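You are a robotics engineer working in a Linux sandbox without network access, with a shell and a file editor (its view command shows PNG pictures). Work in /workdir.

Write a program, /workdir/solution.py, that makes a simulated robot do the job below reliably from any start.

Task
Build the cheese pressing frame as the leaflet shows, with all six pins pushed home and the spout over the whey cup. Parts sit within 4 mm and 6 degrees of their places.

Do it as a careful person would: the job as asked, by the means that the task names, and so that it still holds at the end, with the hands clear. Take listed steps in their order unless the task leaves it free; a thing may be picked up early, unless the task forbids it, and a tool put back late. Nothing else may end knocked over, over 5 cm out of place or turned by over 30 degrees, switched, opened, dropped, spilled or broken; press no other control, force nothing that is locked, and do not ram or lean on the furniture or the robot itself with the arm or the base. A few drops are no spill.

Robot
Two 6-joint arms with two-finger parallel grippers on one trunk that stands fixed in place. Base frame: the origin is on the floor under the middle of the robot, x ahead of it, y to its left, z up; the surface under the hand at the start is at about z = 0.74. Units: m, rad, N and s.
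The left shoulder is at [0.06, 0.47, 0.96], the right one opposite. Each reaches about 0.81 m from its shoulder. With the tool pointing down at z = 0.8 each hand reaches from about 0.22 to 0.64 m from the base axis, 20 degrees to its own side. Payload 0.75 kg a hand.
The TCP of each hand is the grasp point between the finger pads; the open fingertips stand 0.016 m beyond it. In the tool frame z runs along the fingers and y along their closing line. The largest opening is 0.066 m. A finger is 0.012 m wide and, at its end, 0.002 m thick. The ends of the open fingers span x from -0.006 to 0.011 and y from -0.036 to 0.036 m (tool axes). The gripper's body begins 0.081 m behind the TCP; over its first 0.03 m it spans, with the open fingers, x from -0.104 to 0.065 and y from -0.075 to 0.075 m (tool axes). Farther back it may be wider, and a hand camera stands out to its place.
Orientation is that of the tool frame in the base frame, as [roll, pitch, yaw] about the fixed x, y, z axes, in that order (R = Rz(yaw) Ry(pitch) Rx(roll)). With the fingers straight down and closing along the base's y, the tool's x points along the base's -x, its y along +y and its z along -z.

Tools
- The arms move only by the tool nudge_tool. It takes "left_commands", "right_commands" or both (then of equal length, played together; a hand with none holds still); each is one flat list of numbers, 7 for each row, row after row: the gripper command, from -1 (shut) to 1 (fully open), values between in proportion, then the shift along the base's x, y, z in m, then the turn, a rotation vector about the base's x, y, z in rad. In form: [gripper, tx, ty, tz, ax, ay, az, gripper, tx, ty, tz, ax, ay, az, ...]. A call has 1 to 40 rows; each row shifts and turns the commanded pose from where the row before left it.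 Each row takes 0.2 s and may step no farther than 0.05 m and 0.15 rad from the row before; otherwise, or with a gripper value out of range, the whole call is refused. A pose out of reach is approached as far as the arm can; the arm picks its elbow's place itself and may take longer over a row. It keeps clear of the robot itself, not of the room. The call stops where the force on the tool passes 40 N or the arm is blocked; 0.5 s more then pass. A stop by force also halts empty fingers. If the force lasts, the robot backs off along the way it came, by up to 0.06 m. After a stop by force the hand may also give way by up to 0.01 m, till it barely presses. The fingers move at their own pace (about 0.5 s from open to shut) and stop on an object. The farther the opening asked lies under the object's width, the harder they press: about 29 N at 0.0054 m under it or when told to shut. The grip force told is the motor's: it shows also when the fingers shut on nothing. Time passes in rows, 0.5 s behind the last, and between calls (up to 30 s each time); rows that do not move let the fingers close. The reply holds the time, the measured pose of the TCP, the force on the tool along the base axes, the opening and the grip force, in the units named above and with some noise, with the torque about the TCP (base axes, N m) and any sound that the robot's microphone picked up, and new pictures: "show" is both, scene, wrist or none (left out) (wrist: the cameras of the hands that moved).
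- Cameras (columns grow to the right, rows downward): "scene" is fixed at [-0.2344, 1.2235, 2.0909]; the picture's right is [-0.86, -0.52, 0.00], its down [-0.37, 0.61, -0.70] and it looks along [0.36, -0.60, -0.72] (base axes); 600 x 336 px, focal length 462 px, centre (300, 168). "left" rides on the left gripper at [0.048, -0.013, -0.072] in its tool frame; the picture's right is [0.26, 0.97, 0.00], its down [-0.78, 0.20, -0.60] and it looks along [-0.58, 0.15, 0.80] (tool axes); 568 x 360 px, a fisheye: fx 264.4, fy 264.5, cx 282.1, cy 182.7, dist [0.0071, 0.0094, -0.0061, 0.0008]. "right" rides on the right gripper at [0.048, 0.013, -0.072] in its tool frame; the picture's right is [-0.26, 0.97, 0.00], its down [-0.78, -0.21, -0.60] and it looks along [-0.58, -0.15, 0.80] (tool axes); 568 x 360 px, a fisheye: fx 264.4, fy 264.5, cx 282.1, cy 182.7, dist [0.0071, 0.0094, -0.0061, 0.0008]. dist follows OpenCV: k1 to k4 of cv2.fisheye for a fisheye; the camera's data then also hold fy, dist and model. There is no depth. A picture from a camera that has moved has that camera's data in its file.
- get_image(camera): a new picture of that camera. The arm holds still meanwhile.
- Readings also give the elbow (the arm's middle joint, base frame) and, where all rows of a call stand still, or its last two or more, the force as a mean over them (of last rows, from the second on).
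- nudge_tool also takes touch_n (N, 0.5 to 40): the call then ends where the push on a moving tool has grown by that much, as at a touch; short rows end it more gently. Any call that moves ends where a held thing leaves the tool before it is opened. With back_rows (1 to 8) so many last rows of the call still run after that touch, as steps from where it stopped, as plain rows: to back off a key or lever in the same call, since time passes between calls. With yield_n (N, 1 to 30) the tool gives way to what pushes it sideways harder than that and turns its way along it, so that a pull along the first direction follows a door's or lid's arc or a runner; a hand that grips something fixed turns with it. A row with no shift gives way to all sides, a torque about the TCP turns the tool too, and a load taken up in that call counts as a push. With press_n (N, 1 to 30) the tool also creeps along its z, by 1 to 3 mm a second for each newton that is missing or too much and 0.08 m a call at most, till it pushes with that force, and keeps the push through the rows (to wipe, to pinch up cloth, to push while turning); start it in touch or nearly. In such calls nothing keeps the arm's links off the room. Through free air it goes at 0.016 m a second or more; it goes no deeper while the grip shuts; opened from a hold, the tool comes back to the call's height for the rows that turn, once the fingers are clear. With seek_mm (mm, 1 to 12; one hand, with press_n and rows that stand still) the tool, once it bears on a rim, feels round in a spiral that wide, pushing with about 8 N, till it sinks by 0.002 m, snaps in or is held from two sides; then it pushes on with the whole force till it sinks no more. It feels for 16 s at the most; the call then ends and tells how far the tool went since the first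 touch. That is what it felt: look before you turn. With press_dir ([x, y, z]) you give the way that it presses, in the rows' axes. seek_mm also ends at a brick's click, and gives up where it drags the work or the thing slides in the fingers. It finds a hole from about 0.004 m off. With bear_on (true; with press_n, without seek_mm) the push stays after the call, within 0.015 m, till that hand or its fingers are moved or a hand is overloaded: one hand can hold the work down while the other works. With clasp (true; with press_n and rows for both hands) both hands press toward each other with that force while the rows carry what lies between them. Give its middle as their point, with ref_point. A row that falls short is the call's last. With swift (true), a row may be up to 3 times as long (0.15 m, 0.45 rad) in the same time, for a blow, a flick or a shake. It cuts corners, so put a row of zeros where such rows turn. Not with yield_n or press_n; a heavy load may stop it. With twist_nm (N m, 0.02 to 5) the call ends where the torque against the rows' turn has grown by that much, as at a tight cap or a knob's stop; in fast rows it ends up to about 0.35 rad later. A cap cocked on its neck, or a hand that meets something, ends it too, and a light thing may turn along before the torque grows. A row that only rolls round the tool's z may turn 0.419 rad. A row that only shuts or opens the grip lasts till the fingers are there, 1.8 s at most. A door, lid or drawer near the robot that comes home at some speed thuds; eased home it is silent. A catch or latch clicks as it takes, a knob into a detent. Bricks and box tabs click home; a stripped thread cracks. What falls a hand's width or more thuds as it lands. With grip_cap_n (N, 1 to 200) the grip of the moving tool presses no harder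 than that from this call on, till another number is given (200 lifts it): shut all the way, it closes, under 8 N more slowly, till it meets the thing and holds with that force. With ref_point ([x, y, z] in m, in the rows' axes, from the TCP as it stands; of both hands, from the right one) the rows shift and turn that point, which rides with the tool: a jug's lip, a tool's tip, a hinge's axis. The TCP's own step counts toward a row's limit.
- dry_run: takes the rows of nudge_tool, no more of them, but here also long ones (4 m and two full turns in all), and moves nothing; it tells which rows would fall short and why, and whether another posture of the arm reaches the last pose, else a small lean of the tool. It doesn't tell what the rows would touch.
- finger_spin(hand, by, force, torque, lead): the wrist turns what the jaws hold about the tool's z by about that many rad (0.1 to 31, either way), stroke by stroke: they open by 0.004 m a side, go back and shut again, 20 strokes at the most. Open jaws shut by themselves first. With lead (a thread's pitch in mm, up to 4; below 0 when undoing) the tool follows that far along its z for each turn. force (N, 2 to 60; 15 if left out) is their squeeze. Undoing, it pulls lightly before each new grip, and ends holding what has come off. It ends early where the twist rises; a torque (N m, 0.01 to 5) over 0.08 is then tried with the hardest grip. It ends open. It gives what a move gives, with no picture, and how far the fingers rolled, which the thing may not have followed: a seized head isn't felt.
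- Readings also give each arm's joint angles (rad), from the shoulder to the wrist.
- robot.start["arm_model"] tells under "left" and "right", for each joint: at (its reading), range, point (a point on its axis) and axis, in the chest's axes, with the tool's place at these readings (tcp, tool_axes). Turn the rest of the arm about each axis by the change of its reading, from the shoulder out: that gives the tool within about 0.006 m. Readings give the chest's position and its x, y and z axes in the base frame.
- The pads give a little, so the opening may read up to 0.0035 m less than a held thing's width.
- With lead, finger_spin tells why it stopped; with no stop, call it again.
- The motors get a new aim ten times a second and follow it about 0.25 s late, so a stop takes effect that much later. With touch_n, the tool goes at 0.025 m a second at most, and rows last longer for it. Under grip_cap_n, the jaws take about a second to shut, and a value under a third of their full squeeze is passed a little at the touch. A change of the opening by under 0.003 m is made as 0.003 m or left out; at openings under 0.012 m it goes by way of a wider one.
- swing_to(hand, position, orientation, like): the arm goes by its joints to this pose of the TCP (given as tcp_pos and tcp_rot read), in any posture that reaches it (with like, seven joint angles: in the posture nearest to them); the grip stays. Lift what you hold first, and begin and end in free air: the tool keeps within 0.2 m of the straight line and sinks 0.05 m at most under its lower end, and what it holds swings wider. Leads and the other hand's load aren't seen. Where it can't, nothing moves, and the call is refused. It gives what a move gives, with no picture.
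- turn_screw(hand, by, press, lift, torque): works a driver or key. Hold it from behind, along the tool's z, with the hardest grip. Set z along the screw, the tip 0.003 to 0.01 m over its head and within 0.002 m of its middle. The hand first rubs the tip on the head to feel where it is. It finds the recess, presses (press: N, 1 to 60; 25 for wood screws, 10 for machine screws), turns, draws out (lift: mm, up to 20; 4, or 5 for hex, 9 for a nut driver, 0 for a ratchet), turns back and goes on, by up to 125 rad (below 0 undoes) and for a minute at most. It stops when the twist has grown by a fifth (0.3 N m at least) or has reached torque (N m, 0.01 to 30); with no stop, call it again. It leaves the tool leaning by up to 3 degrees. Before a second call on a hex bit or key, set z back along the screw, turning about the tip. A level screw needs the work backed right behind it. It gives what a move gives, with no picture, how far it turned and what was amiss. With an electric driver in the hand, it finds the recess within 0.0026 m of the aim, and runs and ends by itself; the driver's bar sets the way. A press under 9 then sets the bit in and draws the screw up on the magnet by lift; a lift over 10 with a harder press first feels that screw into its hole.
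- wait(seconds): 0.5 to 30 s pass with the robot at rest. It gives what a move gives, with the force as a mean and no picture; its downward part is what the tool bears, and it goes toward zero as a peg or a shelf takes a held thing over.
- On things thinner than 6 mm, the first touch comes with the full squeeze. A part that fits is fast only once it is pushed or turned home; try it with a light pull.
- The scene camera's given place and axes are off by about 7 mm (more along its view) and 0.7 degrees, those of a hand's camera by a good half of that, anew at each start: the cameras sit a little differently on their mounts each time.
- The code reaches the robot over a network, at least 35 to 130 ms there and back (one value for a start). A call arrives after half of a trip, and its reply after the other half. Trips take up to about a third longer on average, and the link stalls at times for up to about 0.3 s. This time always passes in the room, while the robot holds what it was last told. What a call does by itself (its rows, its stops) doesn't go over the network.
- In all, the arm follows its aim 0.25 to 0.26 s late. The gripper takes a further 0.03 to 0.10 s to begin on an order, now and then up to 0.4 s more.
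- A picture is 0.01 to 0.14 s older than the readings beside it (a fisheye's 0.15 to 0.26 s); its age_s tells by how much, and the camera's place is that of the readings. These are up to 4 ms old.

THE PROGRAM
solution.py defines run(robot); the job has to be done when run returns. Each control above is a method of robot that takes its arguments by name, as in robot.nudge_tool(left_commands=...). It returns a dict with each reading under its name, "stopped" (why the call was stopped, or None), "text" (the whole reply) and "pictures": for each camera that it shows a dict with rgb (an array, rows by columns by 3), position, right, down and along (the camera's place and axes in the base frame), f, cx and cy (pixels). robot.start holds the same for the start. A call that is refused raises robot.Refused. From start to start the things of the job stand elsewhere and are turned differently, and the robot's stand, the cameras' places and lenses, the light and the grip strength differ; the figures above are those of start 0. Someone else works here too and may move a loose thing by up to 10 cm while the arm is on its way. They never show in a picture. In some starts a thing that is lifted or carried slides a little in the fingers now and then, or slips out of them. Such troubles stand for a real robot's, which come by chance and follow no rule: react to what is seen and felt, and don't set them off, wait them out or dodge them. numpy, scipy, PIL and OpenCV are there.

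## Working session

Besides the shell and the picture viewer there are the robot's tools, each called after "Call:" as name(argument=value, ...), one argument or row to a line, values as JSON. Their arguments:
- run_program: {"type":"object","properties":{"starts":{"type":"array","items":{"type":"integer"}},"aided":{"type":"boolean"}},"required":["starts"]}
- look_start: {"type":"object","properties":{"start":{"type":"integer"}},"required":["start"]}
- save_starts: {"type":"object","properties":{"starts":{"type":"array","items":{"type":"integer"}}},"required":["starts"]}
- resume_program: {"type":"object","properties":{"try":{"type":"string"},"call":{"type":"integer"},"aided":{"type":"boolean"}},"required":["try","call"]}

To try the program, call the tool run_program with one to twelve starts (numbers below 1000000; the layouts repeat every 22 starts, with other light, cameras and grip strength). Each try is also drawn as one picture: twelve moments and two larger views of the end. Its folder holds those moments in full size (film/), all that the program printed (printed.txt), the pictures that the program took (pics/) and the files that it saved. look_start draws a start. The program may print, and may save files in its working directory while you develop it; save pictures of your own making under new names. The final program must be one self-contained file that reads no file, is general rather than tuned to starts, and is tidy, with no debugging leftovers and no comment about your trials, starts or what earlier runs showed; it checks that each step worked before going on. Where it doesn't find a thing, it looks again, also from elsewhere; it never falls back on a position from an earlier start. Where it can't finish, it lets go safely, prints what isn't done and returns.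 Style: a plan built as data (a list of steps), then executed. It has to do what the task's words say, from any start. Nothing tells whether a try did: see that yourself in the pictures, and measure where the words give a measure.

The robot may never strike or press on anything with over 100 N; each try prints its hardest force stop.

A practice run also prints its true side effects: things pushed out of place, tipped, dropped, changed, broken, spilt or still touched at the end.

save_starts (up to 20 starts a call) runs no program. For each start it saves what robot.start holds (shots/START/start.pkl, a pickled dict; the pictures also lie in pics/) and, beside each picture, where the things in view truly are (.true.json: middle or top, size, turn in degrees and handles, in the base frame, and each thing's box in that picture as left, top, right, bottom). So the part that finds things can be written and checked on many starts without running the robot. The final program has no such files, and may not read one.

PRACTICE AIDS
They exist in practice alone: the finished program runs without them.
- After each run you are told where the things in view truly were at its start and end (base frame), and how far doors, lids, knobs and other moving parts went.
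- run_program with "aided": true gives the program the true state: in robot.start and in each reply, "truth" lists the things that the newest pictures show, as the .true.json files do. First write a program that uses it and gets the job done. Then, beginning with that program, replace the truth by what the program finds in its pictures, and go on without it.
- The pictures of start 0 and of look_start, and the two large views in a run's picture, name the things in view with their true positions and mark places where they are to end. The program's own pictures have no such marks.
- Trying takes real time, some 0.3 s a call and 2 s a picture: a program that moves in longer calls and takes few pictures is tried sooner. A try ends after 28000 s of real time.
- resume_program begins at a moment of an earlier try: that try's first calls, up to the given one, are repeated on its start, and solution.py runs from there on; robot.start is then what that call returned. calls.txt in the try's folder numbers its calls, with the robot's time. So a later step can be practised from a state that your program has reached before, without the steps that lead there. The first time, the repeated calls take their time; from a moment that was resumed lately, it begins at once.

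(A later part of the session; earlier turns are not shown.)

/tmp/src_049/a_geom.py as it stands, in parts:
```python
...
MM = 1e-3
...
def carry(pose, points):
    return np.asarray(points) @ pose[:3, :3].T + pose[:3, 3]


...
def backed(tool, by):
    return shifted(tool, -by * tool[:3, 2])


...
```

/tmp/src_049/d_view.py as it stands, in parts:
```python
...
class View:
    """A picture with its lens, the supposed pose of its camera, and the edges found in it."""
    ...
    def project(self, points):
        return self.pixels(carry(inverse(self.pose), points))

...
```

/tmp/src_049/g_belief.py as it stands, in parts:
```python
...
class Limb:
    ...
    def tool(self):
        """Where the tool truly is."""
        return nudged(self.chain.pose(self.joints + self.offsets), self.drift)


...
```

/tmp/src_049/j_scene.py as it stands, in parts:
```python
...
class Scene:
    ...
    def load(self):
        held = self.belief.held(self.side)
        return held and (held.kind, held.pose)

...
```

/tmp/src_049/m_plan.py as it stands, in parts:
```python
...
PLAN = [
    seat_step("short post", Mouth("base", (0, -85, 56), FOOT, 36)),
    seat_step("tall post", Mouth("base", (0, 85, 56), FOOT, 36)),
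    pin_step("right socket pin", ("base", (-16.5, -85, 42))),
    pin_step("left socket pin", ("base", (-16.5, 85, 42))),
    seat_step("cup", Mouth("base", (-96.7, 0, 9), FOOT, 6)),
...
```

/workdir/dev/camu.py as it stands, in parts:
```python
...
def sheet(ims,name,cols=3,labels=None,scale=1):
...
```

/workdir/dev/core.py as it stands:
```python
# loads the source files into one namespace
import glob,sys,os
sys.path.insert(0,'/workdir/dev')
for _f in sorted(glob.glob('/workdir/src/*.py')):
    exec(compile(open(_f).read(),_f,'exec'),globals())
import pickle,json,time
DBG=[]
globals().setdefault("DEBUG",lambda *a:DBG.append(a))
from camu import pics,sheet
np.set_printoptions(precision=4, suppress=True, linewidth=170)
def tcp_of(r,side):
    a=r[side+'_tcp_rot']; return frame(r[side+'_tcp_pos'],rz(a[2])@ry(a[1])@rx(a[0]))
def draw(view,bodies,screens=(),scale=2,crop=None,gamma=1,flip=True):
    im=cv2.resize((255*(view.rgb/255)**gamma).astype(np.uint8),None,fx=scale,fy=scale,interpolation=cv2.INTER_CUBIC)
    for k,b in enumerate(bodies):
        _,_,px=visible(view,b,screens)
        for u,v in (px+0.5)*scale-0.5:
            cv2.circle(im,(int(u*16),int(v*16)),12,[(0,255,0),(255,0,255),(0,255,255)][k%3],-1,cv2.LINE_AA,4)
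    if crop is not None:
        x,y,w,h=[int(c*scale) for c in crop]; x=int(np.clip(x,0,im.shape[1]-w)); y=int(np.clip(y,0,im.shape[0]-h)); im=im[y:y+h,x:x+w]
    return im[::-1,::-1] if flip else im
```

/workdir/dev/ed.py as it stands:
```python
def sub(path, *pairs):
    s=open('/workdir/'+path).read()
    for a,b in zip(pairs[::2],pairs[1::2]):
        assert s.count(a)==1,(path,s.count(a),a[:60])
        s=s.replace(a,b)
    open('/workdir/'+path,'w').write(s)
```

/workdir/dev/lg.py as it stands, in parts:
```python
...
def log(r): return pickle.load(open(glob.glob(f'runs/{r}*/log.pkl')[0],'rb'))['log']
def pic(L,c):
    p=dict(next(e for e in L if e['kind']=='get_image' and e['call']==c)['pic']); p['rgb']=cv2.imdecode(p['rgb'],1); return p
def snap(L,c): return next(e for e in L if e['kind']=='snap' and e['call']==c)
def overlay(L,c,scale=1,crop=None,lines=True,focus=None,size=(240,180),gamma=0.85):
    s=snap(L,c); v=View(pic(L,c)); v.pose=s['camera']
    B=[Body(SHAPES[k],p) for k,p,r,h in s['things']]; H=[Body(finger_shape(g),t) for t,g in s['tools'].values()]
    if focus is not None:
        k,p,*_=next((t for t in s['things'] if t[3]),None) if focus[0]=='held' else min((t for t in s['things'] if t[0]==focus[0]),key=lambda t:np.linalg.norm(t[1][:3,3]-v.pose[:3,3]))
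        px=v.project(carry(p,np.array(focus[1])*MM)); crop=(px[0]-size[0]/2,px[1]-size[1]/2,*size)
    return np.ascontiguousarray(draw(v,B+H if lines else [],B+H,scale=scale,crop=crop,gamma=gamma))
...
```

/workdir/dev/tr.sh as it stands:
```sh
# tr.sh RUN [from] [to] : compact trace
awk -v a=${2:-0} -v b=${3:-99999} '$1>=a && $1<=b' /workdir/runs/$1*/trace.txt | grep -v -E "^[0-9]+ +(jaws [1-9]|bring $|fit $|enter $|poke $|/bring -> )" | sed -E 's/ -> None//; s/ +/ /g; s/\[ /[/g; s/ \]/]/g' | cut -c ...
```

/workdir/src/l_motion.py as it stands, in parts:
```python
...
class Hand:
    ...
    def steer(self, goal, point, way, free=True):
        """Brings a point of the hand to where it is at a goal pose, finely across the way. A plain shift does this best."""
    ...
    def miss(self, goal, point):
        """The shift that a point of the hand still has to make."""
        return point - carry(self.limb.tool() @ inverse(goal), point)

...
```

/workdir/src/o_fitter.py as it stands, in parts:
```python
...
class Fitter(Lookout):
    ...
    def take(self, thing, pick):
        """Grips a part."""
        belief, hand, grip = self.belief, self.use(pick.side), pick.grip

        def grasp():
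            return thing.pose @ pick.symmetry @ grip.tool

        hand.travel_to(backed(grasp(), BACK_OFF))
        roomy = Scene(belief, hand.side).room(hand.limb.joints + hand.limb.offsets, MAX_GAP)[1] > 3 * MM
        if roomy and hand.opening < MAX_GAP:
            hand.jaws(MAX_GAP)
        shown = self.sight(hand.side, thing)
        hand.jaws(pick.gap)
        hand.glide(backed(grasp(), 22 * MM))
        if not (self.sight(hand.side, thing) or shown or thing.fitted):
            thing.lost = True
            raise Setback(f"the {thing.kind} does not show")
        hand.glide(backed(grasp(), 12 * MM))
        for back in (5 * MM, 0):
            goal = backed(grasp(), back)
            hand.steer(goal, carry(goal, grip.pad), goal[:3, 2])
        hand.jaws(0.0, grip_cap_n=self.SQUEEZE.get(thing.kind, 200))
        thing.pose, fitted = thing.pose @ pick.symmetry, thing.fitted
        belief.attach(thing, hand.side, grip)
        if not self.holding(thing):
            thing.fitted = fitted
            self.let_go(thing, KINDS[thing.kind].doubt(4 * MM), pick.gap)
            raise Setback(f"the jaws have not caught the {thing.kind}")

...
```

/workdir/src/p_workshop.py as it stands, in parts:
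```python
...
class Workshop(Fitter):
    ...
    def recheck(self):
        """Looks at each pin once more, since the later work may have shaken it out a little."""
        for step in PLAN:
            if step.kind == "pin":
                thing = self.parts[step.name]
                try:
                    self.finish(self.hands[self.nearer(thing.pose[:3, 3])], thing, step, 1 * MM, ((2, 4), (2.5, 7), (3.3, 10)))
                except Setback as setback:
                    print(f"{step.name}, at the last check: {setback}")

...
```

Call:
run_program(
  starts=[50],
)

```text
start 50: the program ran to its end; ended at 1861 s after 974 calls; force stops 0; side effects: none; picture: runs/050_start50/film.png
truly, at the start (base frame, m): tall post middle [0.612, 0.459, 0.753], turned 96.0 degrees; short post middle [0.56, 0.433, 0.753], turned 90.0 degrees; spouted dish middle [0.585, -0.136, 0.754], turned 178.0 degrees; baby cheese mould middle [0.753, -0.25, 0.77], turned -74.0 degrees; blue follower middle [0.313, 0.054, 0.755], turned -151.0 degrees; guide bar middle [0.473, 0.366, 0.749], turned -108.0 degrees; forked plunger middle [0.364, 0.5, 0.75], turned -92.0 degrees; press lever middle [0.629, 0.113, 0.751], turned 92.0 degrees; weight peg middle [0.467, -0.164, 0.78], turned -22.0 degrees; knobbed pin middle [0.556, 0.164, 0.748], turned -178.0 degrees; knobbed pin middle [0.27, -0.261, 0.75], turned -105.0 degrees; knobbed pin middle [0.399, 0.154, 0.757], turned -69.0 degrees; knobbed pin middle [0.444, -0.297, 0.748], turned -161.0 degrees; knobbed pin middle [0.609, -0.318, 0.76], turned -88.0 degrees; knobbed pin middle [0.514, -0.386, 0.748], turned 90.0 degrees; large iron weight middle [0.396, -0.424, 0.748], turned -131.0 degrees
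truly, at the end (base frame, m): tall post middle [0.48, 0.183, 0.859], turned 90.0 degrees; short post middle [0.48, 0.014, 0.838], turned 89.0 degrees; spouted dish middle [0.463, 0.099, 0.775], turned -90.0 degrees; baby cheese mould middle [0.48, 0.099, 0.794], turned -72.0 degrees; blue follower middle [0.481, 0.1, 0.821], turned -103.0 degrees; guide bar middle [0.48, 0.099, 0.885], turned -90.0 degrees; forked plunger middle [0.481, 0.098, 0.895], turned 90.0 degrees; press lever middle [0.481, 0.063, 0.937], turned -90.0 degrees; weight peg middle [0.482, -0.055, 0.968], turned -109.0 degrees; knobbed pin middle [0.479, 0.096, 0.939], turned -89.0 degrees; knobbed pin middle [0.478, 0.183, 0.903], turned -89.0 degrees; knobbed pin middle [0.47, 0.185, 0.783], turned -91.0 degrees; knobbed pin middle [0.472, 0.015, 0.782], turned -90.0 degrees; knobbed pin middle [0.477, 0.013, 0.902], turned -90.0 degrees; knobbed pin middle [0.477, 0.181, 0.942], turned -90.0 degrees; large iron weight middle [0.482, -0.056, 0.954], turned -152.0 degrees
tall post: the jaws have not caught the pin
tall post: the pin is not where it was
plunger: the left arm was stopped: stopped in row 7 (left hand): the held thing left the tool; the commanded pose is now the measured one
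calls 974 pics 199 real 2122 s, in calls 1978 s; shortpost@66 tallpost@95 tallpost@108 tallpost@111 rightsock@143 leftsocke@177 cup@228 dish@253 dish@276 mould@307 follower@335 guidebar@367 rightbarp@405 leftbarpi@457 leftbarpi@478 plunger@530 plunger@542 lever@577 lever@599 pivotpin@655 pivotpin@679 pivotpin@697 plungerpi@745 peg@803 largeweig@833 middlingw@863 smallweig@892 recheck@924
```

View /workdir/runs/050_start50/film.png

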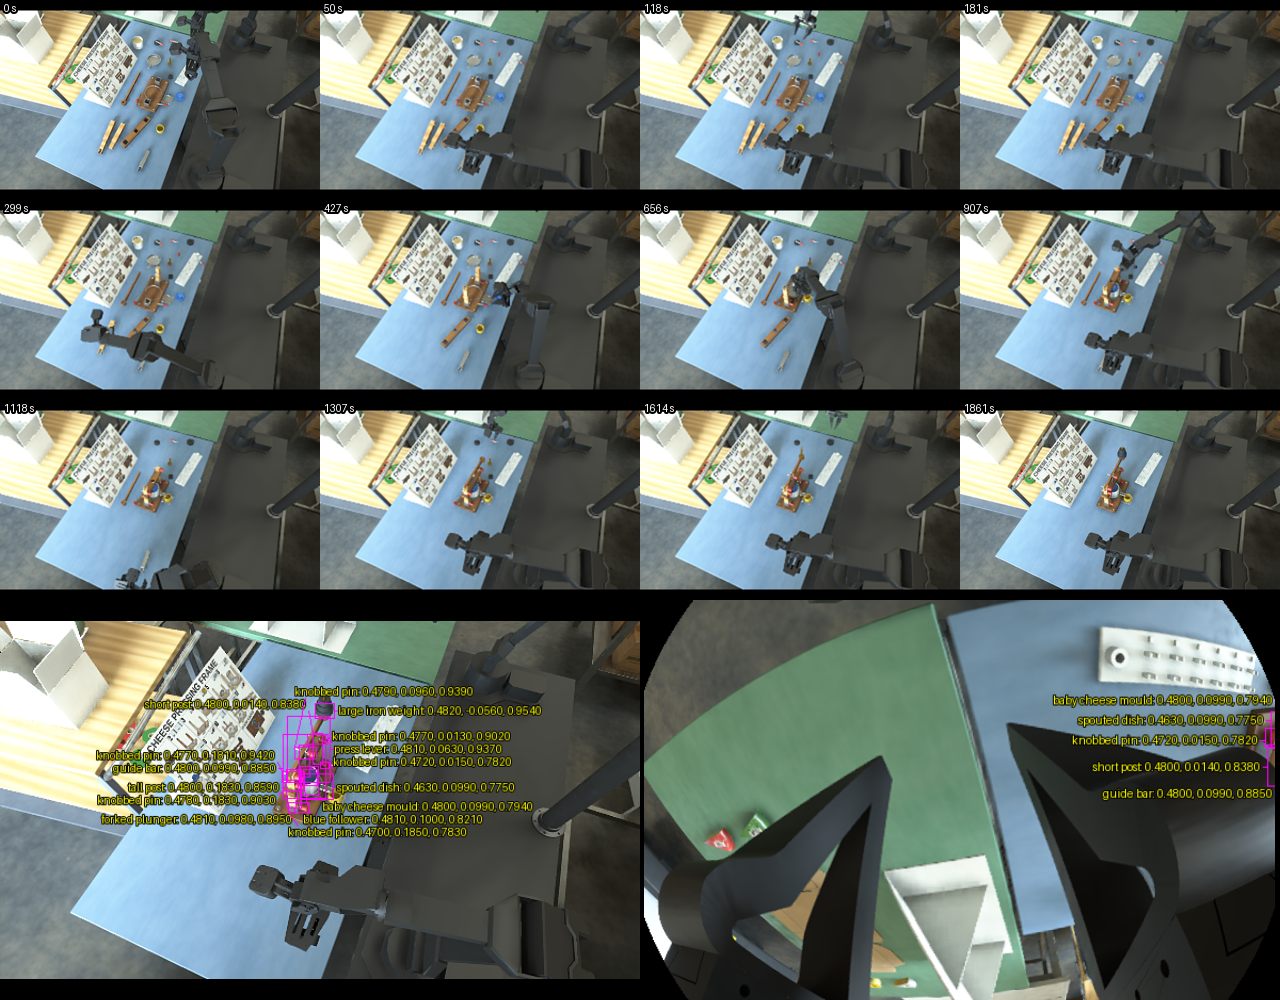

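```bash
cd /workdir; bash dev/tr.sh 050 | grep -E "review|slide|poke|STEP|SETB|dip|next_move|seek|NEW|LOST" | cut -c1-130 | sed -n '14,200p'
```

```text
91 slide -1.0m -> 0.1m 
95 review -> True off[-0.1 -0.1 0.8] rot[0.1 -0.1 -0.9] h0.8
95 ==== STEP tall post call 95
95 next_move tall post -> move pin 3.0 via [37.4 64.3 74.8] 
108 SETBACK the jaws have not caught the pin
108 ==== STEP tall post call 108
108 next_move tall post -> move pin 2.9 via [53.7 55.1 74.8] 
111 SETBACK the pin is not where it was
111 ==== STEP tall post call 111
111 next_move tall post -> move tall post 0.0 
134 slide 28.0m -> 27.4m 
139 slide -1.0m -> 1.8m 
143 review -> True off[-0.7 -0. 1.1] rot[-0. -0.4 -1.1] h1.1
143 ==== STEP right socket pin call 143
143 next_move pin -> move pin 0.6 
168 slide 25.0m -> 24.7m 
171 slide 0.5m -> 1.7m 
177 review -> True off[-0.6 0.2 0.1] rot[-0. -2.7 0.2] h0.6
177 ==== STEP left socket pin call 177
177 next_move pin -> move pin 2.1 
201 slide 25.0m -> 23.6m 
204 slide 0.5m -> 2.3m 
210 review -> True off[-1.6 0.4 -0.2] rot[0. -2.7 -0.7] h1.6
225 /poke -> left 
228 review -> True off[-0.5 0.2 -0.2] rot[0. -2.7 -0.4] h0.5
228 ==== STEP cup call 228
228 next_move cup -> move cup 0.4 
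249 slide -1.0m -> 1.2m 
253 review -> True off[-1.1 -0.2 2.1] rot[-0.4 -0.2 0.] h2.1
253 ==== STEP dish call 253
253 next_move dish -> move dish 3.4 via [29.4 17.5 74.] 
276 ==== STEP dish call 276
276 next_move dish -> move dish 1.2 
301 slide -1.0m -> 1.3m 
307 review -> True off[0.7 -0.4 1.8] rot[-0. 0.2 -0.8] h1.8
307 ==== STEP mould call 307
307 next_move mould -> move mould 1.4 
331 slide -1.0m -> -0.8m 
335 review -> True off[-0.1 -0.1 -0.8] rot[-0.1 -0.4 0.] h-0.8
335 ==== STEP follower call 335
335 next_move follower -> move follower 0.1 
362 slide 10.0m -> 4.5m 
363 slide -1.0m -> 0.3m 
367 review -> True off[-0.6 0.2 1.4] rot[-0.5 0. -0.] h1.4
367 ==== STEP guide bar call 367
367 next_move guide bar -> move guide bar 0.1 
390 slide 71.8m -> 69.0m 
391 slide 60.0m -> 59.7m 
398 slide 32.0m -> 31.9m 
401 slide -1.0m -> 1.5m 
405 review -> True off[-0.5 -0.8 0.3] rot[-0.5 -0.1 -0.6] h0.3
405 ==== STEP right bar pin call 405
405 next_move pin -> move pin 1.4 
431 slide 25.0m -> 22.6m 
434 slide 0.5m -> -0.2m 
440 review -> True off[-4.7 -0.2 -0.2] rot[0. -2.3 -0.5] h4.7
454 /poke -> right 
457 review -> True off[-0.8 -0.2 -0.2] rot[0. -2. -0.2] h0.8
457 ==== STEP left bar pin call 457
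457 next_move pin -> move pin 2.0 via [31. 10.4 74.8] 
478 ==== STEP left bar pin call 478
478 next_move pin -> move pin 0.2 
504 slide 25.0m -> 24.6m 
507 slide 0.5m -> 0.7m 
513 review -> True off[-5.2 0.7 -0.2] rot[-0. -2.5 0.2] h5.3
527 /poke -> left 
530 review -> True off[-1.2 0.5 -0.1] rot[0. -2.9 -0.3] h1.2
530 ==== STEP plunger call 530
530 next_move plunger -> move plunger 0.4 
541 SETBACK the left arm was stopped: stopped in row 7 (left hand): the held thing left the tool; the commanded pose is now the me
542 ==== STEP plunger call 542
545 look l 9 NEW plunger dtool [0.3 -0.1 0.8]
545 next_move plunger -> move plunger 0.4 
570 slide 48.3m -> 47.9m 
573 slide -1.0m -> 0.6m 
577 review -> True off[0.5 1.3 1.3] rot[-1. 0.5 -0.3] h1.3
577 ==== STEP lever call 577
577 next_move lever -> move lever 3.1 via [55. 49. 74.] 
599 ==== STEP lever call 599
599 next_move lever -> move lever 0.2 
621 dip 
632 dip 
644 dip 
649 slide -1.0m -> 0.1m 
655 review -> True off[0.3 1.4 -0.5] rot[-0.1 -0.2 0.7] h-0.9
655 ==== STEP pivot pin call 655
655 next_move pin -> move pin 2.3 via [28.2 5.4 74.8] 
679 ==== STEP pivot pin call 679
679 next_move pin -> move pin 0.1 
697 ==== STEP pivot pin call 697
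697 next_move pin -> move pin 0.1 
727 slide 25.0m -> 25.2m 
731 slide 0.5m -> 0.9m 
737 review -> True off[-0.2 0.1 -0.] rot[-0. -2.5 0.3] h0.2
745 review -> True off[0.2 -0.6 -1.5] rot[0.9 -0.7 0.3] h-0.3
745 ==== STEP plunger pin call 745
745 next_move pin -> move pin 3.6 
772 slide 25.0m -> 22.4m 
781 slide 0.5m -> 10.5m 
787 review -> True off[-10.6 0.1 0.2] rot[-0.4 -2.6 -0.6] h10.6
800 /poke -> left 
803 review -> True off[-0. -0.3 -0.] rot[-0.4 -2.2 -0.6] h0.1
803 ==== STEP peg call 803
803 next_move peg -> move peg 0.1 
828 slide 7.2m -> 7.6m 
829 slide -1.0m -> -0.9m 
833 review -> True off[-0.3 -0.7 2.3] rot[0.7 -0.3 -0.] h2.3
833 ==== STEP large weight call 833
833 next_move large weight -> move large weight 0.1 
856 slide 53.5m -> 49.2m 
859 slide -1.0m -> -4.8m 
863 review -> True off[-0.2 -0.4 -2.8] rot[0.7 -0.3 -0.] h-2.8
863 ==== STEP middling weight call 863
863 next_move middling weight -> move middling weight 0.4 
885 slide 37.5m -> 36.5m 
888 slide -1.0m -> -2.6m 
892 review -> True off[0.1 -0.2 -0.1] rot[-0.3 0.1 0.] h-0.1
892 ==== STEP small weight call 892
892 next_move small weight -> move small weight 0.9 
918 slide 21.5m -> 20.7m 
920 slide -1.0m -> -0.2m 
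924 review -> True off[-0.1 -0.4 -0.1] rot[0.2 -0.1 -0.] h-0.1
926 review off[-1. 0. -0.1] rot[-0. -2.5 0.] h1.0
941 /poke -> left 
944 review -> True off[-0.3 0.2 -0.1] rot[-0. -2.4 0.1] h0.3
947 review -> True off[-1.8 -0.2 -0.2] rot[-0. -1.7 0.6] h1.8
949 review -> True off[-0.5 -0.1 0.] rot[0.1 -2.8 -0.2] h0.5
951 review -> True off[-1.2 0.1 -0.1] rot[0. -2.9 -0.1] h1.3
953 review -> True off[-2.2 -0.7 0.5] rot[-0. -2.4 0.4] h2.2
968 /poke -> left 
971 review -> True off[-0.1 -0.2 -0.2] rot[0. -1.9 0.2] h0.1
973 review -> True off[-1.3 -0.1 0.1] rot[-0. -2.6 -1.2] h1.4
```

```bash
cd /workdir; bash dev/tr.sh 050 95 112 | cut -c1-170; bash dev/tr.sh 050 530 548 | cut -c1-170; python - <<'E'
import pickle,numpy as np
for r,c,s in (('046_start89',284,'right'),('050_start50',541,'left')):
    L=pickle.load(open(f'runs/{r}/log.pkl','rb'))['log']
    for e in L:
        if e['kind']=='nudge_tool' and c-5<=e['call']<=c+1:
            print(r,e['call'],e['r']['clock'],np.round(e['r'][s+'_tcp_pos'],3),np.round(e['r'][s+'_tcp_rot'],2),e['r'][s+'_finger_gap'],len(e['kw'][s+'_commands'])//7)
            if e['call']==c: print(e['r']['text'][:200]); print([l for l in e['r']['text'].split('\n') if 'sound' in l or 'thud' in l])
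E
```

```text
95 look l 9 dtool [0.5 0.1 0.1]
95 review -> True off[-0.1 -0.1 0.8] rot[0.1 -0.1 -0.9] h0.8
95 ==== STEP tall post call 95
95 next_move tall post -> move pin 3.0 via [37.4 64.3 74.8] 
95 take pin left c0.7+0.4 w22 gap42 z[0 0 -100] x[0 -100 0] at[-11 3 20] MK
97 travel_to err[-1.8 -1. 0.4 0.3 -0.1 -0.]
99 look l 5 dtool [-0. -0.2 0.1]
101 glide err[-1.2 -0.3 -2.7 0.1 0.3 -0.1]
102 look l 5 dtool [0.1 0.1 0.1]
103 glide err[1.2 0.1 -0.6 -0.2 0. 0.]
104 steer err[-0.7 1. -0.4 -0.2 0. 0.1]
105 steer err[2.2 -0.9 2.7 -0.1 0.2 0.]
106 jaws 0.0m 0.0
108 glide err[1.3 -0.4 0.8 -0.1 -0.2 0.2]
108 /take !! Setback('the jaws have not caught the pin')
108 SETBACK the jaws have not caught the pin
108 ==== STEP tall post call 108
108 next_move tall post -> move pin 2.9 via [53.7 55.1 74.8] 
108 take pin left c0.6+0.4 w22 gap42 z[0 0 -100] x[0 -100 0] at[-11 3 20] MK
109 travel_to err[-0.3 0.6 0.4 0.2 0.1 0.2]
111 look l 4 dtool [-0.4 -0.4 -0.1]
111 /take !! Setback('the pin is not where it was')
111 SETBACK the pin is not where it was
111 ==== STEP tall post call 111
111 next_move tall post -> move tall post 0.0 
111 take tall post left c0.0+0.0 w26 gap46 z[0 87 -50] x[0 50 87] at[0 -8 86]
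530 look l 13 dtool [0.3 -0.4 0.3]
530 review -> True off[-1.2 0.5 -0.1] rot[0. -2.9 -0.3] h1.2
530 ==== STEP plunger call 530
530 next_move plunger -> move plunger 0.4 
530 take plunger left c0.0+0.4 w19 gap39 z[0 80 -60] x[0 60 80] at[0 -11 112]
532 travel_to err[0.2 -0.6 -1.2 -0.2 0.1 0.2]
533 look l 11 dtool [0.3 0.1 0.2]
535 glide err[0.6 0.4 0. 0.4 -0.5 0.1]
536 look l 11 -pin dtool [0.3 0.2 0.1]
537 glide err[-0.5 -0.3 -0.1 -0.2 -0. -0.2]
538 steer err[0.8 0.7 0.6 -0.1 0.1 -0.3]
539 steer err[0.8 0.3 -0.3 -0.1 0. -0.2]
540 jaws 0.0m 19.6
541 glide !! Setback('the left arm was stopped: stopped in row 7 (left hand): the held thing left the tool; the commanded pose is now the measured one')
541 SETBACK the left arm was stopped: stopped in row 7 (left hand): the held thing left the tool; the commanded pose is now the measured one
542 jaws 0.0m 0.0
542 ==== STEP plunger call 542
545 look l 9 NEW plunger dtool [0.3 -0.1 0.8]
545 next_move plunger -> move plunger 0.4 
545 take plunger left c0.0+0.4 w19 gap39 z[0 80 -60] x[0 60 80] at[0 -11 112]
547 travel_to err[-0.3 -0.1 -0.6 -0.3 0. 0.2]
548 look l 11 dtool [0.4 0.9 -0.1]
046_start89 279 661.0 [ 0.597 -0.154  0.764] [-3.14 -0.32  1.11] 0.0232 3
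046_start89 280 662.0 [ 0.6   -0.152  0.761] [-3.14 -0.32  1.11] 0.0232 2
046_start89 281 663.4 [ 0.601 -0.153  0.761] [-3.14 -0.32  1.11] 0.0024 3
046_start89 282 665.4 [ 0.6   -0.153  0.785] [-3.14 -0.32  1.1 ] 0.0024 7
046_start89 284 668.7 [ 0.609 -0.169  0.811] [ 2.85 -0.13  2.03] 0.0 40
clock: 668.7
left_tcp_pos: [0.2852, 0.4961, 1.0219]
left_tcp_rot: [3.136, 0.021, -3.138]
left_wrist_force: [1.2, 0.5, 0.3]
left_moment: [0.0, 0.02, 0.02]
left_finger_gap: 0.0516
left_grip_force: 0.1
l
[]
046_start89 285 669.9 [ 0.609 -0.169  0.811] [ 2.85 -0.13  2.03] 0.0 3
050_start50 537 1097.3 [0.369 0.561 0.771] [3.1  0.66 1.49] 0.039 4
050_start50 538 1098.5 [0.37  0.558 0.766] [3.1  0.66 1.49] 0.039 3
050_start50 539 1099.6 [0.37  0.554 0.762] [3.1  0.66 1.49] 0.039 3
050_start50 540 1101.0 [0.37  0.554 0.761] [3.1  0.65 1.49] 0.0196 3
050_start50 541 1103.4 [0.369 0.553 0.786] [3.1  0.65 1.5 ] 0.0 7
clock: 1103.4
left_tcp_pos: [0.3694, 0.5532, 0.7863]
left_tcp_rot: [3.1, 0.654, 1.497]
left_wrist_force: [2.1, 0.6, -1.2]
left_moment: [-0.18, 0.11, -0.14]
left_finger_gap: 0.0
left_grip_force: 25.8
l
[]
050_start50 542 1104.5 [0.369 0.553 0.786] [3.1  0.66 1.5 ] 0.0 3
```

```bash
cd /workdir; python dev/lg.py 050 99 102 110 111 both w=568,360 >/dev/null 2>&1; python -c "
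from PIL import Image; print(Image.open('v/a.png').size)"; sed -n 1,60p dev/lg.py
```

```text
(1704, 720)
from core import *
import glob,zlib,types
os.chdir('/workdir')
def log(r): return pickle.load(open(glob.glob(f'runs/{r}*/log.pkl')[0],'rb'))['log']
def pic(L,c):
    p=dict(next(e for e in L if e['kind']=='get_image' and e['call']==c)['pic']); p['rgb']=cv2.imdecode(p['rgb'],1); return p
def snap(L,c): return next(e for e in L if e['kind']=='snap' and e['call']==c)
def overlay(L,c,scale=1,crop=None,lines=True,focus=None,size=(240,180),gamma=0.85):
    s=snap(L,c); v=View(pic(L,c)); v.pose=s['camera']
    B=[Body(SHAPES[k],p) for k,p,r,h in s['things']]; H=[Body(finger_shape(g),t) for t,g in s['tools'].values()]
    if focus is not None:
        k,p,*_=next((t for t in s['things'] if t[3]),None) if focus[0]=='held' else min((t for t in s['things'] if t[0]==focus[0]),key=lambda t:np.linalg.norm(t[1][:3,3]-v.pose[:3,3]))
        px=v.project(carry(p,np.array(focus[1])*MM)); crop=(px[0]-size[0]/2,px[1]-size[1]/2,*size)
    return np.ascontiguousarray(draw(v,B+H if lines else [],B+H,scale=scale,crop=crop,gamma=gamma))
def belief_at(L,c):
    g={}; exec(open('dev/tail.py').read().split('def brief')[0],globals())
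    st=dict(L[0]['start']); st['pictures']={s:dict(rgb=np.zeros((8,8,3)),f=1,cx=0,cy=0,position=[0,0,0],right=EX,down=EY,along=EZ) for s in SIDES}
    shop=Workshop(types.SimpleNamespace(start=st)); unpack(shop,snap(L,c)['before'] if not isinstance(c,bytes) else c); return shop
if __name__=='__main__':
    # lg.py RUN calls... [s=scale] [raw] [f=kind:x,y,z] [w=W,H]
    L=log(sys.argv[1]); o=dict(a.split('=') for a in sys.argv[2:] if '=' in a); C=[int(a) for a in sys.argv[2:] if a.isdigit()]
    f=o.get('f'); f=f and (f.split(':')[0].replace('_',' '),eval(f.split(':')[1]) if ':' in f else (0,0,0))
    ims=[overlay(L,c,float(o.get('s',2 if f else 1)),lines=l,focus=f,size=eval(o.get('w','240,180'))) for l in ((False,) if 'raw' in sys.argv else (False,True) if 'both' in sys.argv else (True,)) for c in C]
    sheet(ims,'v/a.png',int(o.get('c',min(len(ims),len(C) if 'both' in sys.argv and len(C)>1 else 3 if f else 2))),C*2)
def shop_at(r,c):
    d=pickle.load(open(glob.glob(f'runs/{r}*/log.pkl')[0],'rb')); return belief_at(d['log'],d['ck'][c])
```

```bash
cd /workdir; python - <<'E'
import sys; sys.path.insert(0,'dev')
from lg import *
L=log('050')
s=snap(L,102); tool=s['tools']['left'][0]
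pins=[t for t in s['things'] if t[0]=='pin']; p=min(pins,key=lambda t:np.linalg.norm(t[1][:3,3]-tool[:3,3]))
print(p[1][:3,3],p[1][:3,0])
ims=[]
for l in (False,True):
  for c in (99,102,111):
    v=View(pic(L,c)); v.pose=snap(L,c)['camera']; px=v.project(p[1][:3,3])
    ims.append(overlay(L,c,2.2,(px[0]-100,px[1]-75,200,150),l))
sheet(ims,'v/a.png',3,[99,102,111]*2)
E
```

```text
[0.5554 0.1746 0.7479] [ 0.0196 -0.9998 -0.003 ]
```

View /workdir/v/a.png

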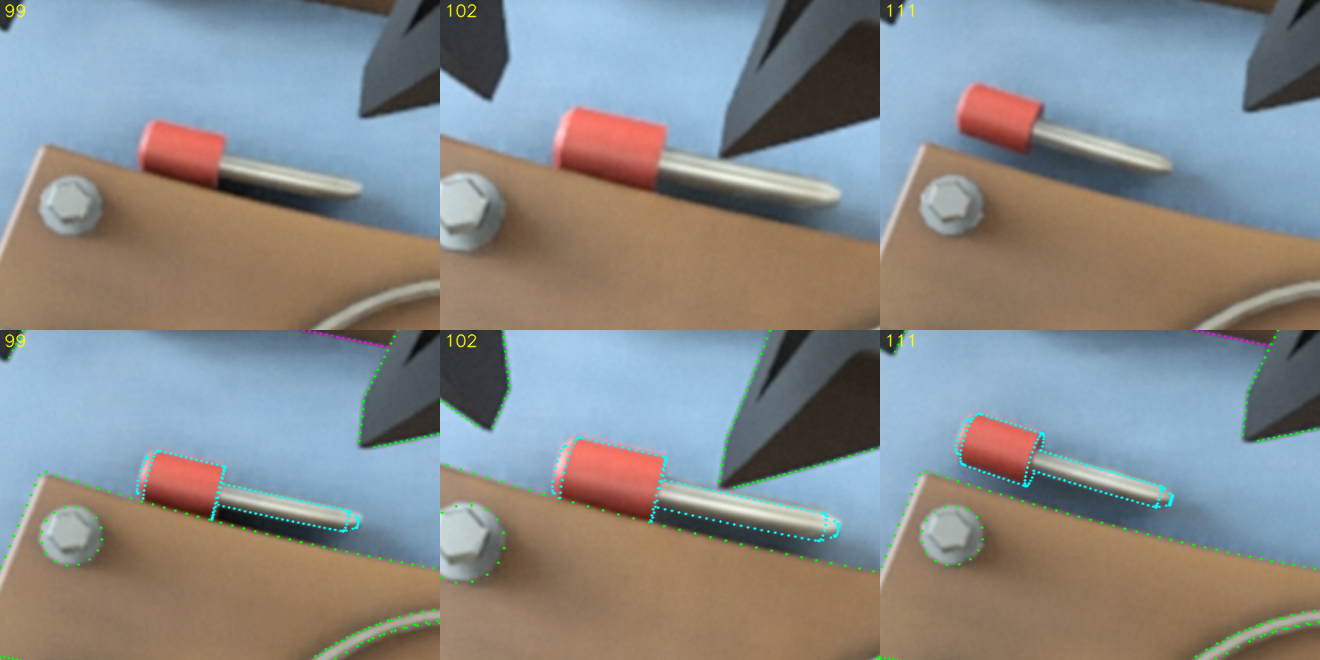

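```bash
cd /workdir; python - <<'E'
import sys; sys.path.insert(0,'dev')
from ed import sub
sub('src/o_fitter.py',
'''        for back in (5 * MM, 0):
            goal = backed(grasp(), back)
            hand.steer(goal, carry(goal, grip.pad), goal[:3, 2])
''',
'''        for goal in backed(grasp(), 5 * MM), grasp(), grasp():
            if np.linalg.norm(hand.miss(goal, carry(goal, grip.pad))) > (1.2 if grip.makeshift else 1.8) * MM:
                hand.steer(goal, carry(goal, grip.pad), goal[:3, 2])
''')
sub('src/p_workshop.py','''        """Looks at each pin once more, since the later work may have shaken it out a little."""
        for step in PLAN:''','''        """Looks at each pin once more, from the top down, since work higher up may shake a pin out a little."""
        for step in PLAN[::-1]:''','((2, 4), (2.5, 7), (3.3, 10))','((1.6, 4), (2.5, 7), (3.3, 10))')
E
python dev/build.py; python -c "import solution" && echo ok
```

```text
ok
```

Call:
run_program(
  starts=[90,60],
)

```text
start 90: the program ran to its end; ended at 1984 s after 998 calls; force stops 0; side effects: none; picture: runs/051_start90/film.png
truly, at the start (base frame, m): tall post middle [0.606, 0.474, 0.753], turned 91.0 degrees; short post middle [0.56, 0.532, 0.753], turned 90.0 degrees; spouted dish middle [0.573, -0.068, 0.754], turned -10.0 degrees; baby cheese mould middle [0.611, -0.221, 0.77], turned -92.0 degrees; blue follower middle [0.387, -0.328, 0.755], turned -49.0 degrees; guide bar middle [0.495, 0.478, 0.749], turned -84.0 degrees; forked plunger middle [0.392, 0.46, 0.75], turned -96.0 degrees; press lever middle [0.589, 0.212, 0.751], turned -95.0 degrees; weight peg middle [0.464, -0.003, 0.78], turned 136.0 degrees; knobbed pin middle [0.286, 0.0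, 0.752], turned -127.0 degrees; knobbed pin middle [0.246, -0.117, 0.748], turned -42.0 degrees; knobbed pin middle [0.419, 0.075, 0.761], turned -125.0 degrees; knobbed pin middle [0.487, -0.253, 0.748], turned -45.0 degrees; knobbed pin middle [0.501, -0.18, 0.753], turned 65.0 degrees; knobbed pin middle [0.454, -0.09, 0.761], turned 10.0 degrees; large iron weight middle [0.438, -0.07, 0.748], turned -84.0 degrees
truly, at the end (base frame, m): tall post middle [0.48, 0.283, 0.859], turned 90.0 degrees; short post middle [0.48, 0.114, 0.838], turned 89.0 degrees; spouted dish middle [0.462, 0.2, 0.775], turned -90.0 degrees; baby cheese mould middle [0.48, 0.2, 0.794], turned -36.0 degrees; blue follower middle [0.481, 0.2, 0.821], turned 90.0 degrees; guide bar middle [0.48, 0.198, 0.885], turned -90.0 degrees; forked plunger middle [0.48, 0.197, 0.895], turned 90.0 degrees; press lever middle [0.479, 0.163, 0.937], turned -91.0 degrees; knobbed pin middle [0.477, 0.282, 0.903], turned -88.0 degrees; knobbed pin middle [0.478, 0.196, 0.939], turned -91.0 degrees; knobbed pin middle [0.477, 0.114, 0.902], turned 92.0 degrees; knobbed pin middle [0.472, 0.115, 0.782], turned -89.0 degrees; knobbed pin middle [0.477, 0.28, 0.942], turned -90.0 degrees; large iron weight middle [0.478, 0.045, 0.954], turned -100.0 degrees; middling iron weight middle [0.477, 0.044, 0.97], turned -178.0 degrees; small iron weight middle [0.477, 0.043, 0.986], turned -25.0 degrees
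right socket pin: the pin cannot be placed as it is held
calls 998 pics 211 real 2299 s, in calls 2135 s; shortpost@59 tallpost@88 rightsock@119 rightsock@133 rightsock@142 leftsocke@178 leftsocke@201 cup@238 dish@265 dish@288 dish@314 dish@337 mould@365 mould@387 follower@415 follower@438 guidebar@471 rightbarp@508 leftbarpi@558 plunger@607 lever@635 pivotpin@694 pivotpin@717 pivotpin@743 plungerpi@783 plungerpi@805 peg@839 largeweig@865 middlingw@895 smallweig@925 recheck@953

start 60: the program ran to its end; ended at 2316 s after 1076 calls; force stops 12, the hardest at 40 N; side effects: wj weight0 is still touched; picture: runs/051_start60/film.png
truly, at the start (base frame, m): tall post middle [0.621, 0.541, 0.753], turned 80.0 degrees; short post middle [0.506, 0.423, 0.753], turned 66.0 degrees; spouted dish middle [0.575, -0.033, 0.754], turned 0.0 degrees; baby cheese mould middle [0.677, -0.286, 0.77], turned 79.0 degrees; blue follower middle [0.294, 0.149, 0.755], turned 179.0 degrees; guide bar middle [0.663, 0.286, 0.749], turned 92.0 degrees; forked plunger middle [0.29, 0.566, 0.75], turned -109.0 degrees; press lever middle [0.594, 0.202, 0.751], turned -85.0 degrees; weight peg middle [0.462, -0.214, 0.78], turned -88.0 degrees; knobbed pin middle [0.294, 0.232, 0.748], turned 21.0 degrees; knobbed pin middle [0.313, 0.301, 0.748], turned -120.0 degrees; knobbed pin middle [0.464, -0.032, 0.748], turned -157.0 degrees; knobbed pin middle [0.339, -0.285, 0.748], turned 124.0 degrees; knobbed pin middle [0.473, -0.276, 0.748], turned 71.0 degrees; knobbed pin middle [0.606, -0.212, 0.748], turned -75.0 degrees; large iron weight middle [0.683, -0.104, 0.748], turned 3.0 degrees
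truly, at the end (base frame, m): tall post middle [0.479, 0.285, 0.858], turned 91.0 degrees; short post middle [0.48, 0.115, 0.837], turned 90.0 degrees; spouted dish middle [0.462, 0.2, 0.774], turned -90.0 degrees; baby cheese mould middle [0.48, 0.199, 0.794], turned 132.0 degrees; blue follower middle [0.479, 0.199, 0.821], turned -55.0 degrees; guide bar middle [0.663, 0.26, 0.749], turned -82.0 degrees; forked plunger middle [0.482, 0.198, 0.895], turned 91.0 degrees; press lever middle [0.484, 0.165, 0.938], turned -87.0 degrees; weight peg middle [0.489, 0.047, 0.971], turned -128.0 degrees; knobbed pin middle [0.465, 0.285, 0.782], turned -87.0 degrees; knobbed pin middle [0.475, 0.284, 0.902], turned -88.0 degrees; knobbed pin middle [0.465, 0.115, 0.901], turned -90.0 degrees; knobbed pin middle [0.475, 0.284, 0.941], turned -89.0 degrees; knobbed pin middle [0.468, 0.116, 0.781], turned -91.0 degrees; knobbed pin middle [0.48, 0.198, 0.939], turned -89.0 degrees; large iron weight middle [0.566, -0.048, 0.776], turned 14.0 degrees
pped in row 5 (right hand): the force on the tool passed its limit at 40 N (the readings are from after the stop); the commanded pose is now the measured one
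large weight: the right arm was stopped: stopped in row 4 (right hand): the force on the tool passed its limit at 40 N (the readings are from after the stop); the commanded pose is now the measured one
large weight: the right arm was stopped: stopped in row 5 (right hand): the force on the tool passed its limit at 40 N (the readings are from after the stop); the commanded pose is now the measured one
large weight: the right arm was stopped: stopped in row 4 (right hand): the force on the tool passed its limit at 40 N (the readings are from after the stop); the commanded pose is now the measured one
large weight: the right arm was stopped: stopped in row 5 (right hand): the force on the tool passed its limit at 40 N (the readings are from after the stop); the commanded pose is now the measured one
large weight: the right arm was stopped: stopped in row 6 (right hand): the force on the tool passed its limit at 40 N (the readings are from after the stop); the commanded pose is now the measured one
large weight: the right arm was stopped: stopped in row 5 (right hand): the force on the tool passed its limit at 40 N (the readings are from after the stop); the commanded pose is now the measured one
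large weight: the right arm was stopped: stopped in row 5 (right hand): the force on the tool passed its limit at 40 N (the readings are from after the stop); the commanded pose is now the measured one
large weight: the right arm was stopped: stopped in row 4 (right hand): the force on the tool passed its limit at 40 N (the readings are from after the stop); the commanded pose is now the measured one
large weight: the right arm was stopped: stopped in row 5 (right hand): the force on the tool passed its limit at 40 N (the readings are from after the stop); the commanded pose is now the measured one
HOPELESS the large weight could not be fitted
calls 1076 pics 264 real 2531 s, in calls 2359 s; shortpost@49 tallpost@78 rightsock@107 rightsock@115 leftsocke@151 cup@186 dish@217 dish@239 mould@269 mould@292 follower@320 guidebar@346 guidebar@369 rightbarp@496 leftbarpi@710 plunger@762 lever@792 pivotpin@846 pivotpin@869 pivotpin@894 plungerpi@955 plungerpi@978 peg@1014 largeweig@1042 largeweig@1057 largeweig@1059 largeweig@1061 largeweig@1063 largeweig@1065 largeweig@1067 largeweig@1069 largeweig@1071 largeweig@1073
```

```bash
cd /workdir; cut -c1-150 runs/051_start60/printed.txt | head -20; bash dev/tr.sh 051_start60 346 500 | cut -c1-150 | grep -v -E "steer" | head -120
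```

```text
right socket pin: the pin is not where it was
guide bar: it does not show clearly in its place, and lies nowhere else
right bar pin: it does not show clearly in its place, and lies nowhere else
right bar pin: it does not show clearly in its place, and lies nowhere else
large weight: the right arm was stopped: stopped in row 5 (right hand): the force on the tool passed its limit at 40 N (the readings are from after th
large weight: the right arm was stopped: stopped in row 4 (right hand): the force on the tool passed its limit at 40 N (the readings are from after th
large weight: the right arm was stopped: stopped in row 5 (right hand): the force on the tool passed its limit at 40 N (the readings are from after th
large weight: the right arm was stopped: stopped in row 4 (right hand): the force on the tool passed its limit at 40 N (the readings are from after th
large weight: the right arm was stopped: stopped in row 5 (right hand): the force on the tool passed its limit at 40 N (the readings are from after th
large weight: the right arm was stopped: stopped in row 6 (right hand): the force on the tool passed its limit at 40 N (the readings are from after th
large weight: the right arm was stopped: stopped in row 5 (right hand): the force on the tool passed its limit at 40 N (the readings are from after th
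large weight: the right arm was stopped: stopped in row 5 (right hand): the force on the tool passed its limit at 40 N (the readings are from after th
large weight: the right arm was stopped: stopped in row 4 (right hand): the force on the tool passed its limit at 40 N (the readings are from after th
large weight: the right arm was stopped: stopped in row 5 (right hand): the force on the tool passed its limit at 40 N (the readings are from after th
HOPELESS the large weight could not be fitted
calls 1076 pics 264 real 2531 s, in calls 2359 s; shortpost@49 tallpost@78 rightsock@107 rightsock@115 leftsocke@151 cup@186 dish@217 dish@239 mould@2
346 look l 12 dtool [-0.1 -0.2 -0.5]
346 review -> True off[-0.4 -0. 1.5] rot[-0.1 0.2 0.] h1.5
346 ==== STEP guide bar call 346
346 next_move guide bar -> move guide bar 2.6 via [39. 69.5 74.] 
346 take guide bar left c0.1+0.9 w38 gap58 z[15 -37 -92] x[-6 -93 37] at[-2 9 22] MK
348 travel_to err[0.5 -0.2 0. -0.2 -0. -0.]
350 look l 5 dtool [0.5 -0.2 0.1]
352 glide err[-1.4 0.4 0.2 0.1 -0.1 -0.1]
353 look l 3 dtool [0.2 -0.2 -0.4]
354 glide err[-1.5 -0.6 -0.6 0. 0.2 0.1]
358 jaws 0.0m 38.1
359 glide err[-0.1 0.8 1.1 0.3 -0.1 -0.6]
360 look l 3 held:True dtool [0.5 0.1 -0.4] dheld [0. 0. 0. 2.4 -0.3 1.2]
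360 put guide bar [39. 69.5 74.]
362 travel_to err[-0.9 -1.1 -1.6 -0.2 0.1 0.1]
363 look l 1 held:True dtool [-0. -0. 0.] dheld [0. 0.1 0.4 -0.1 -0.1 -0.1]
364 glide err[0.4 -0.1 1.5 0. -0.1 0.1]
365 push 0.7N err[1.1 0.6 -0.3 0.2 -0.3 -0.1]
368 glide err[-0.5 1.6 -0.4 0.3 -0. 0.1]
369 look l 1 dtool [0. 0. 0.1]
369 ==== STEP guide bar call 369
369 next_move guide bar -> move guide bar 0.0 
369 take guide bar left c0.0+0.0 w38 gap58 z[0 0 -100] x[0 100 0] at[0 -3 18]
371 travel_to err[1.2 -0.8 0.7 -0.1 0.2 -0.3]
373 look l 2 dtool [-0.1 0. 0.1]
375 glide err[-1.8 -1. -0.4 -0.2 0.2 0.1]
376 look l 1 dtool [0.1 0.1 -0.]
377 glide err[0.1 0.4 -0. -0.2 0. 0.2]
381 jaws 0.0m 37.4
382 glide err[0.6 -0.3 1.4 0.1 0. -0.1]
383 look l 1 held:True dtool [0. -0. 0.] dheld [-0.2 0.2 0.2 -0. -0.2 0.3]
385 travel_to err[1.7 1.3 1.2 -0.3 -0.1 0.1]
386 look l 7 held:True dtool [0.3 -0.3 1.1] dheld [0.1 -0.1 -0.3 0.1 0.1 -0.1]
387 glide err[-0.9 0.9 1. -0.3 -0.1 0.2]
388 look l 7 held:True dtool [-0. -0. 0.2] dheld [0. -0. -0. 0.1 0. -0.]
394 push 0.4N err[0.5 -0.4 -6. 0.3 0.3 -0.1]
394 slide 71.8m -> 66.2m 
395 push 0.4N err[1.1 -0.7 2.8 -0.2 -0.4 0.1]
396 push 2.2N err[-0.4 -0.8 -8. 0.2 0.5 -0.1]
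397 push 0.4N err[-0.8 -0.8 -5.3 0.4 0.4 -0.1]
397 slide 60.0m -> 55.2m 
398 glide err[-0.1 1. 0.8 0.2 -0.1 -0.1]
399 look l 9 held:True dtool [0. -0.5 -0.5] dheld [-1.7 0.2 -0.3 -0.9 -16.1 -0.3]
407 push 0.4N err[0.4 -7.6 23. -2.1 -2.2 -0.1]
408 push 1.6N err[0.2 -3.3 -1.8 -0.5 0.1 0.]
409 push 0.9N err[1.7 -6.3 10.9 -1.4 -1.3 -0.3]
410 push 2.5N err[0.6 -3.4 -0.6 -0.5 0. -0.2]
411 push 2.5N err[0.4 -1. -0.4 -0.6 -0.1 -0.]
412 push 2.5N err[0.4 -1.7 -2.3 -0.3 0.2 0.1]
412 slide 32.0m -> 30.2m 
413 push 0.4N err[0.8 -1.6 -0.2 -0.4 -0.2 -0.1]
414 push 1.5N err[2.2 -1.8 4.6 -0.6 -0.6 0.1]
415 push 5.1N err[0.6 -1.4 0.2 -0.4 -0.2 0.2]
416 push 7.0N err[0.5 -1.3 0.7 -0.3 -0.1 0.3]
416 slide -1.0m -> 3.5m 
419 glide err[0.9 -1. -3.3 0.1 0.5 0.4]
420 look l 4 -cup dtool [0. 0.2 0.6]
423 look l 8 -tall post -guide bar dtool [-0.1 0. 0.2]
425 look l 9 -guide bar dtool [-0.4 -0.4 0.7]
427 look l 5 -lever -tall post -short post -follower -pin LOST lever dtool [-0.3 -0.3 -0.]
429 look l 6 dtool [-0.2 -0.3 0.5]
431 look l 9 dtool [-0.3 -0.1 0.3]
433 look l 9 dtool [-0.1 -0.5 0.5]
435 look l 10 -tall post -short post dtool [-0.4 -0.6 0.8]
437 look l 9 -short post NEW lever dtool [0.1 -0.3 1.1]
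439 look l 6 -tall post -short post -pin dtool [0. -0.7 -0.2]
441 look l 13 dtool [0.1 0.8 1.3]
443 look l 2 dtool [0.1 0.1 -0.]
445 look l 6 dtool [0.2 -0.2 0.]
447 look l 13 dtool [-0.6 0.5 0.6]
449 look l 12 -short post dtool [0.4 0.3 0.2]
454 look r 8 dtool [0.2 -0.5 0.9]
456 look r 5 dtool [-0.1 0.2 0.7]
458 look r 7 dtool [-0.1 0.1 0.5]
460 look r 4 dtool [-0. -0.5 -0.4]
462 look r 8 dtool [0.3 0.2 0.1]
464 look r 9 dtool [-0.2 -0.6 0.1]
468 look l 15 -tall post dtool [-0. 0. 0.9]
470 look l 10 -tall post -short post -pin dtool [-0.8 -0.1 0.4]
472 look l 7 dtool [0.2 0.6 0.2]
474 look l 11 dtool [-0.2 0. -0.1]
476 look l 2 dtool [0.2 -0. 0.1]
479 look l 10 -tall post dtool [-0.3 0.3 0.6]
481 look l 15 dtool [0.4 0.5 0.1]
485 look r 7 dtool [0.2 0.6 0.4]
487 look r 7 dtool [0.2 -0.2 1.1]
490 look r 7 dtool [-0.3 0.4 0.4]
492 look r 13 -lever dtool [-0.1 0.6 0.5]
494 look r 12 dtool [-0.4 0. 0.7]
496 look r 7 dtool [-0.1 -0.2 -0.]
496 review -> False off[1.6 0.1 -0.8] rot[0.5 -0.4 1.1] h-0.8
496 ==== STEP right bar pin call 496
496 next_move pin -> move pin 0.8 
496 take pin left c0.3+0.4 w16 gap36 z[21 0 -98] x[-98 0 -21] at[-12 0 12]
```

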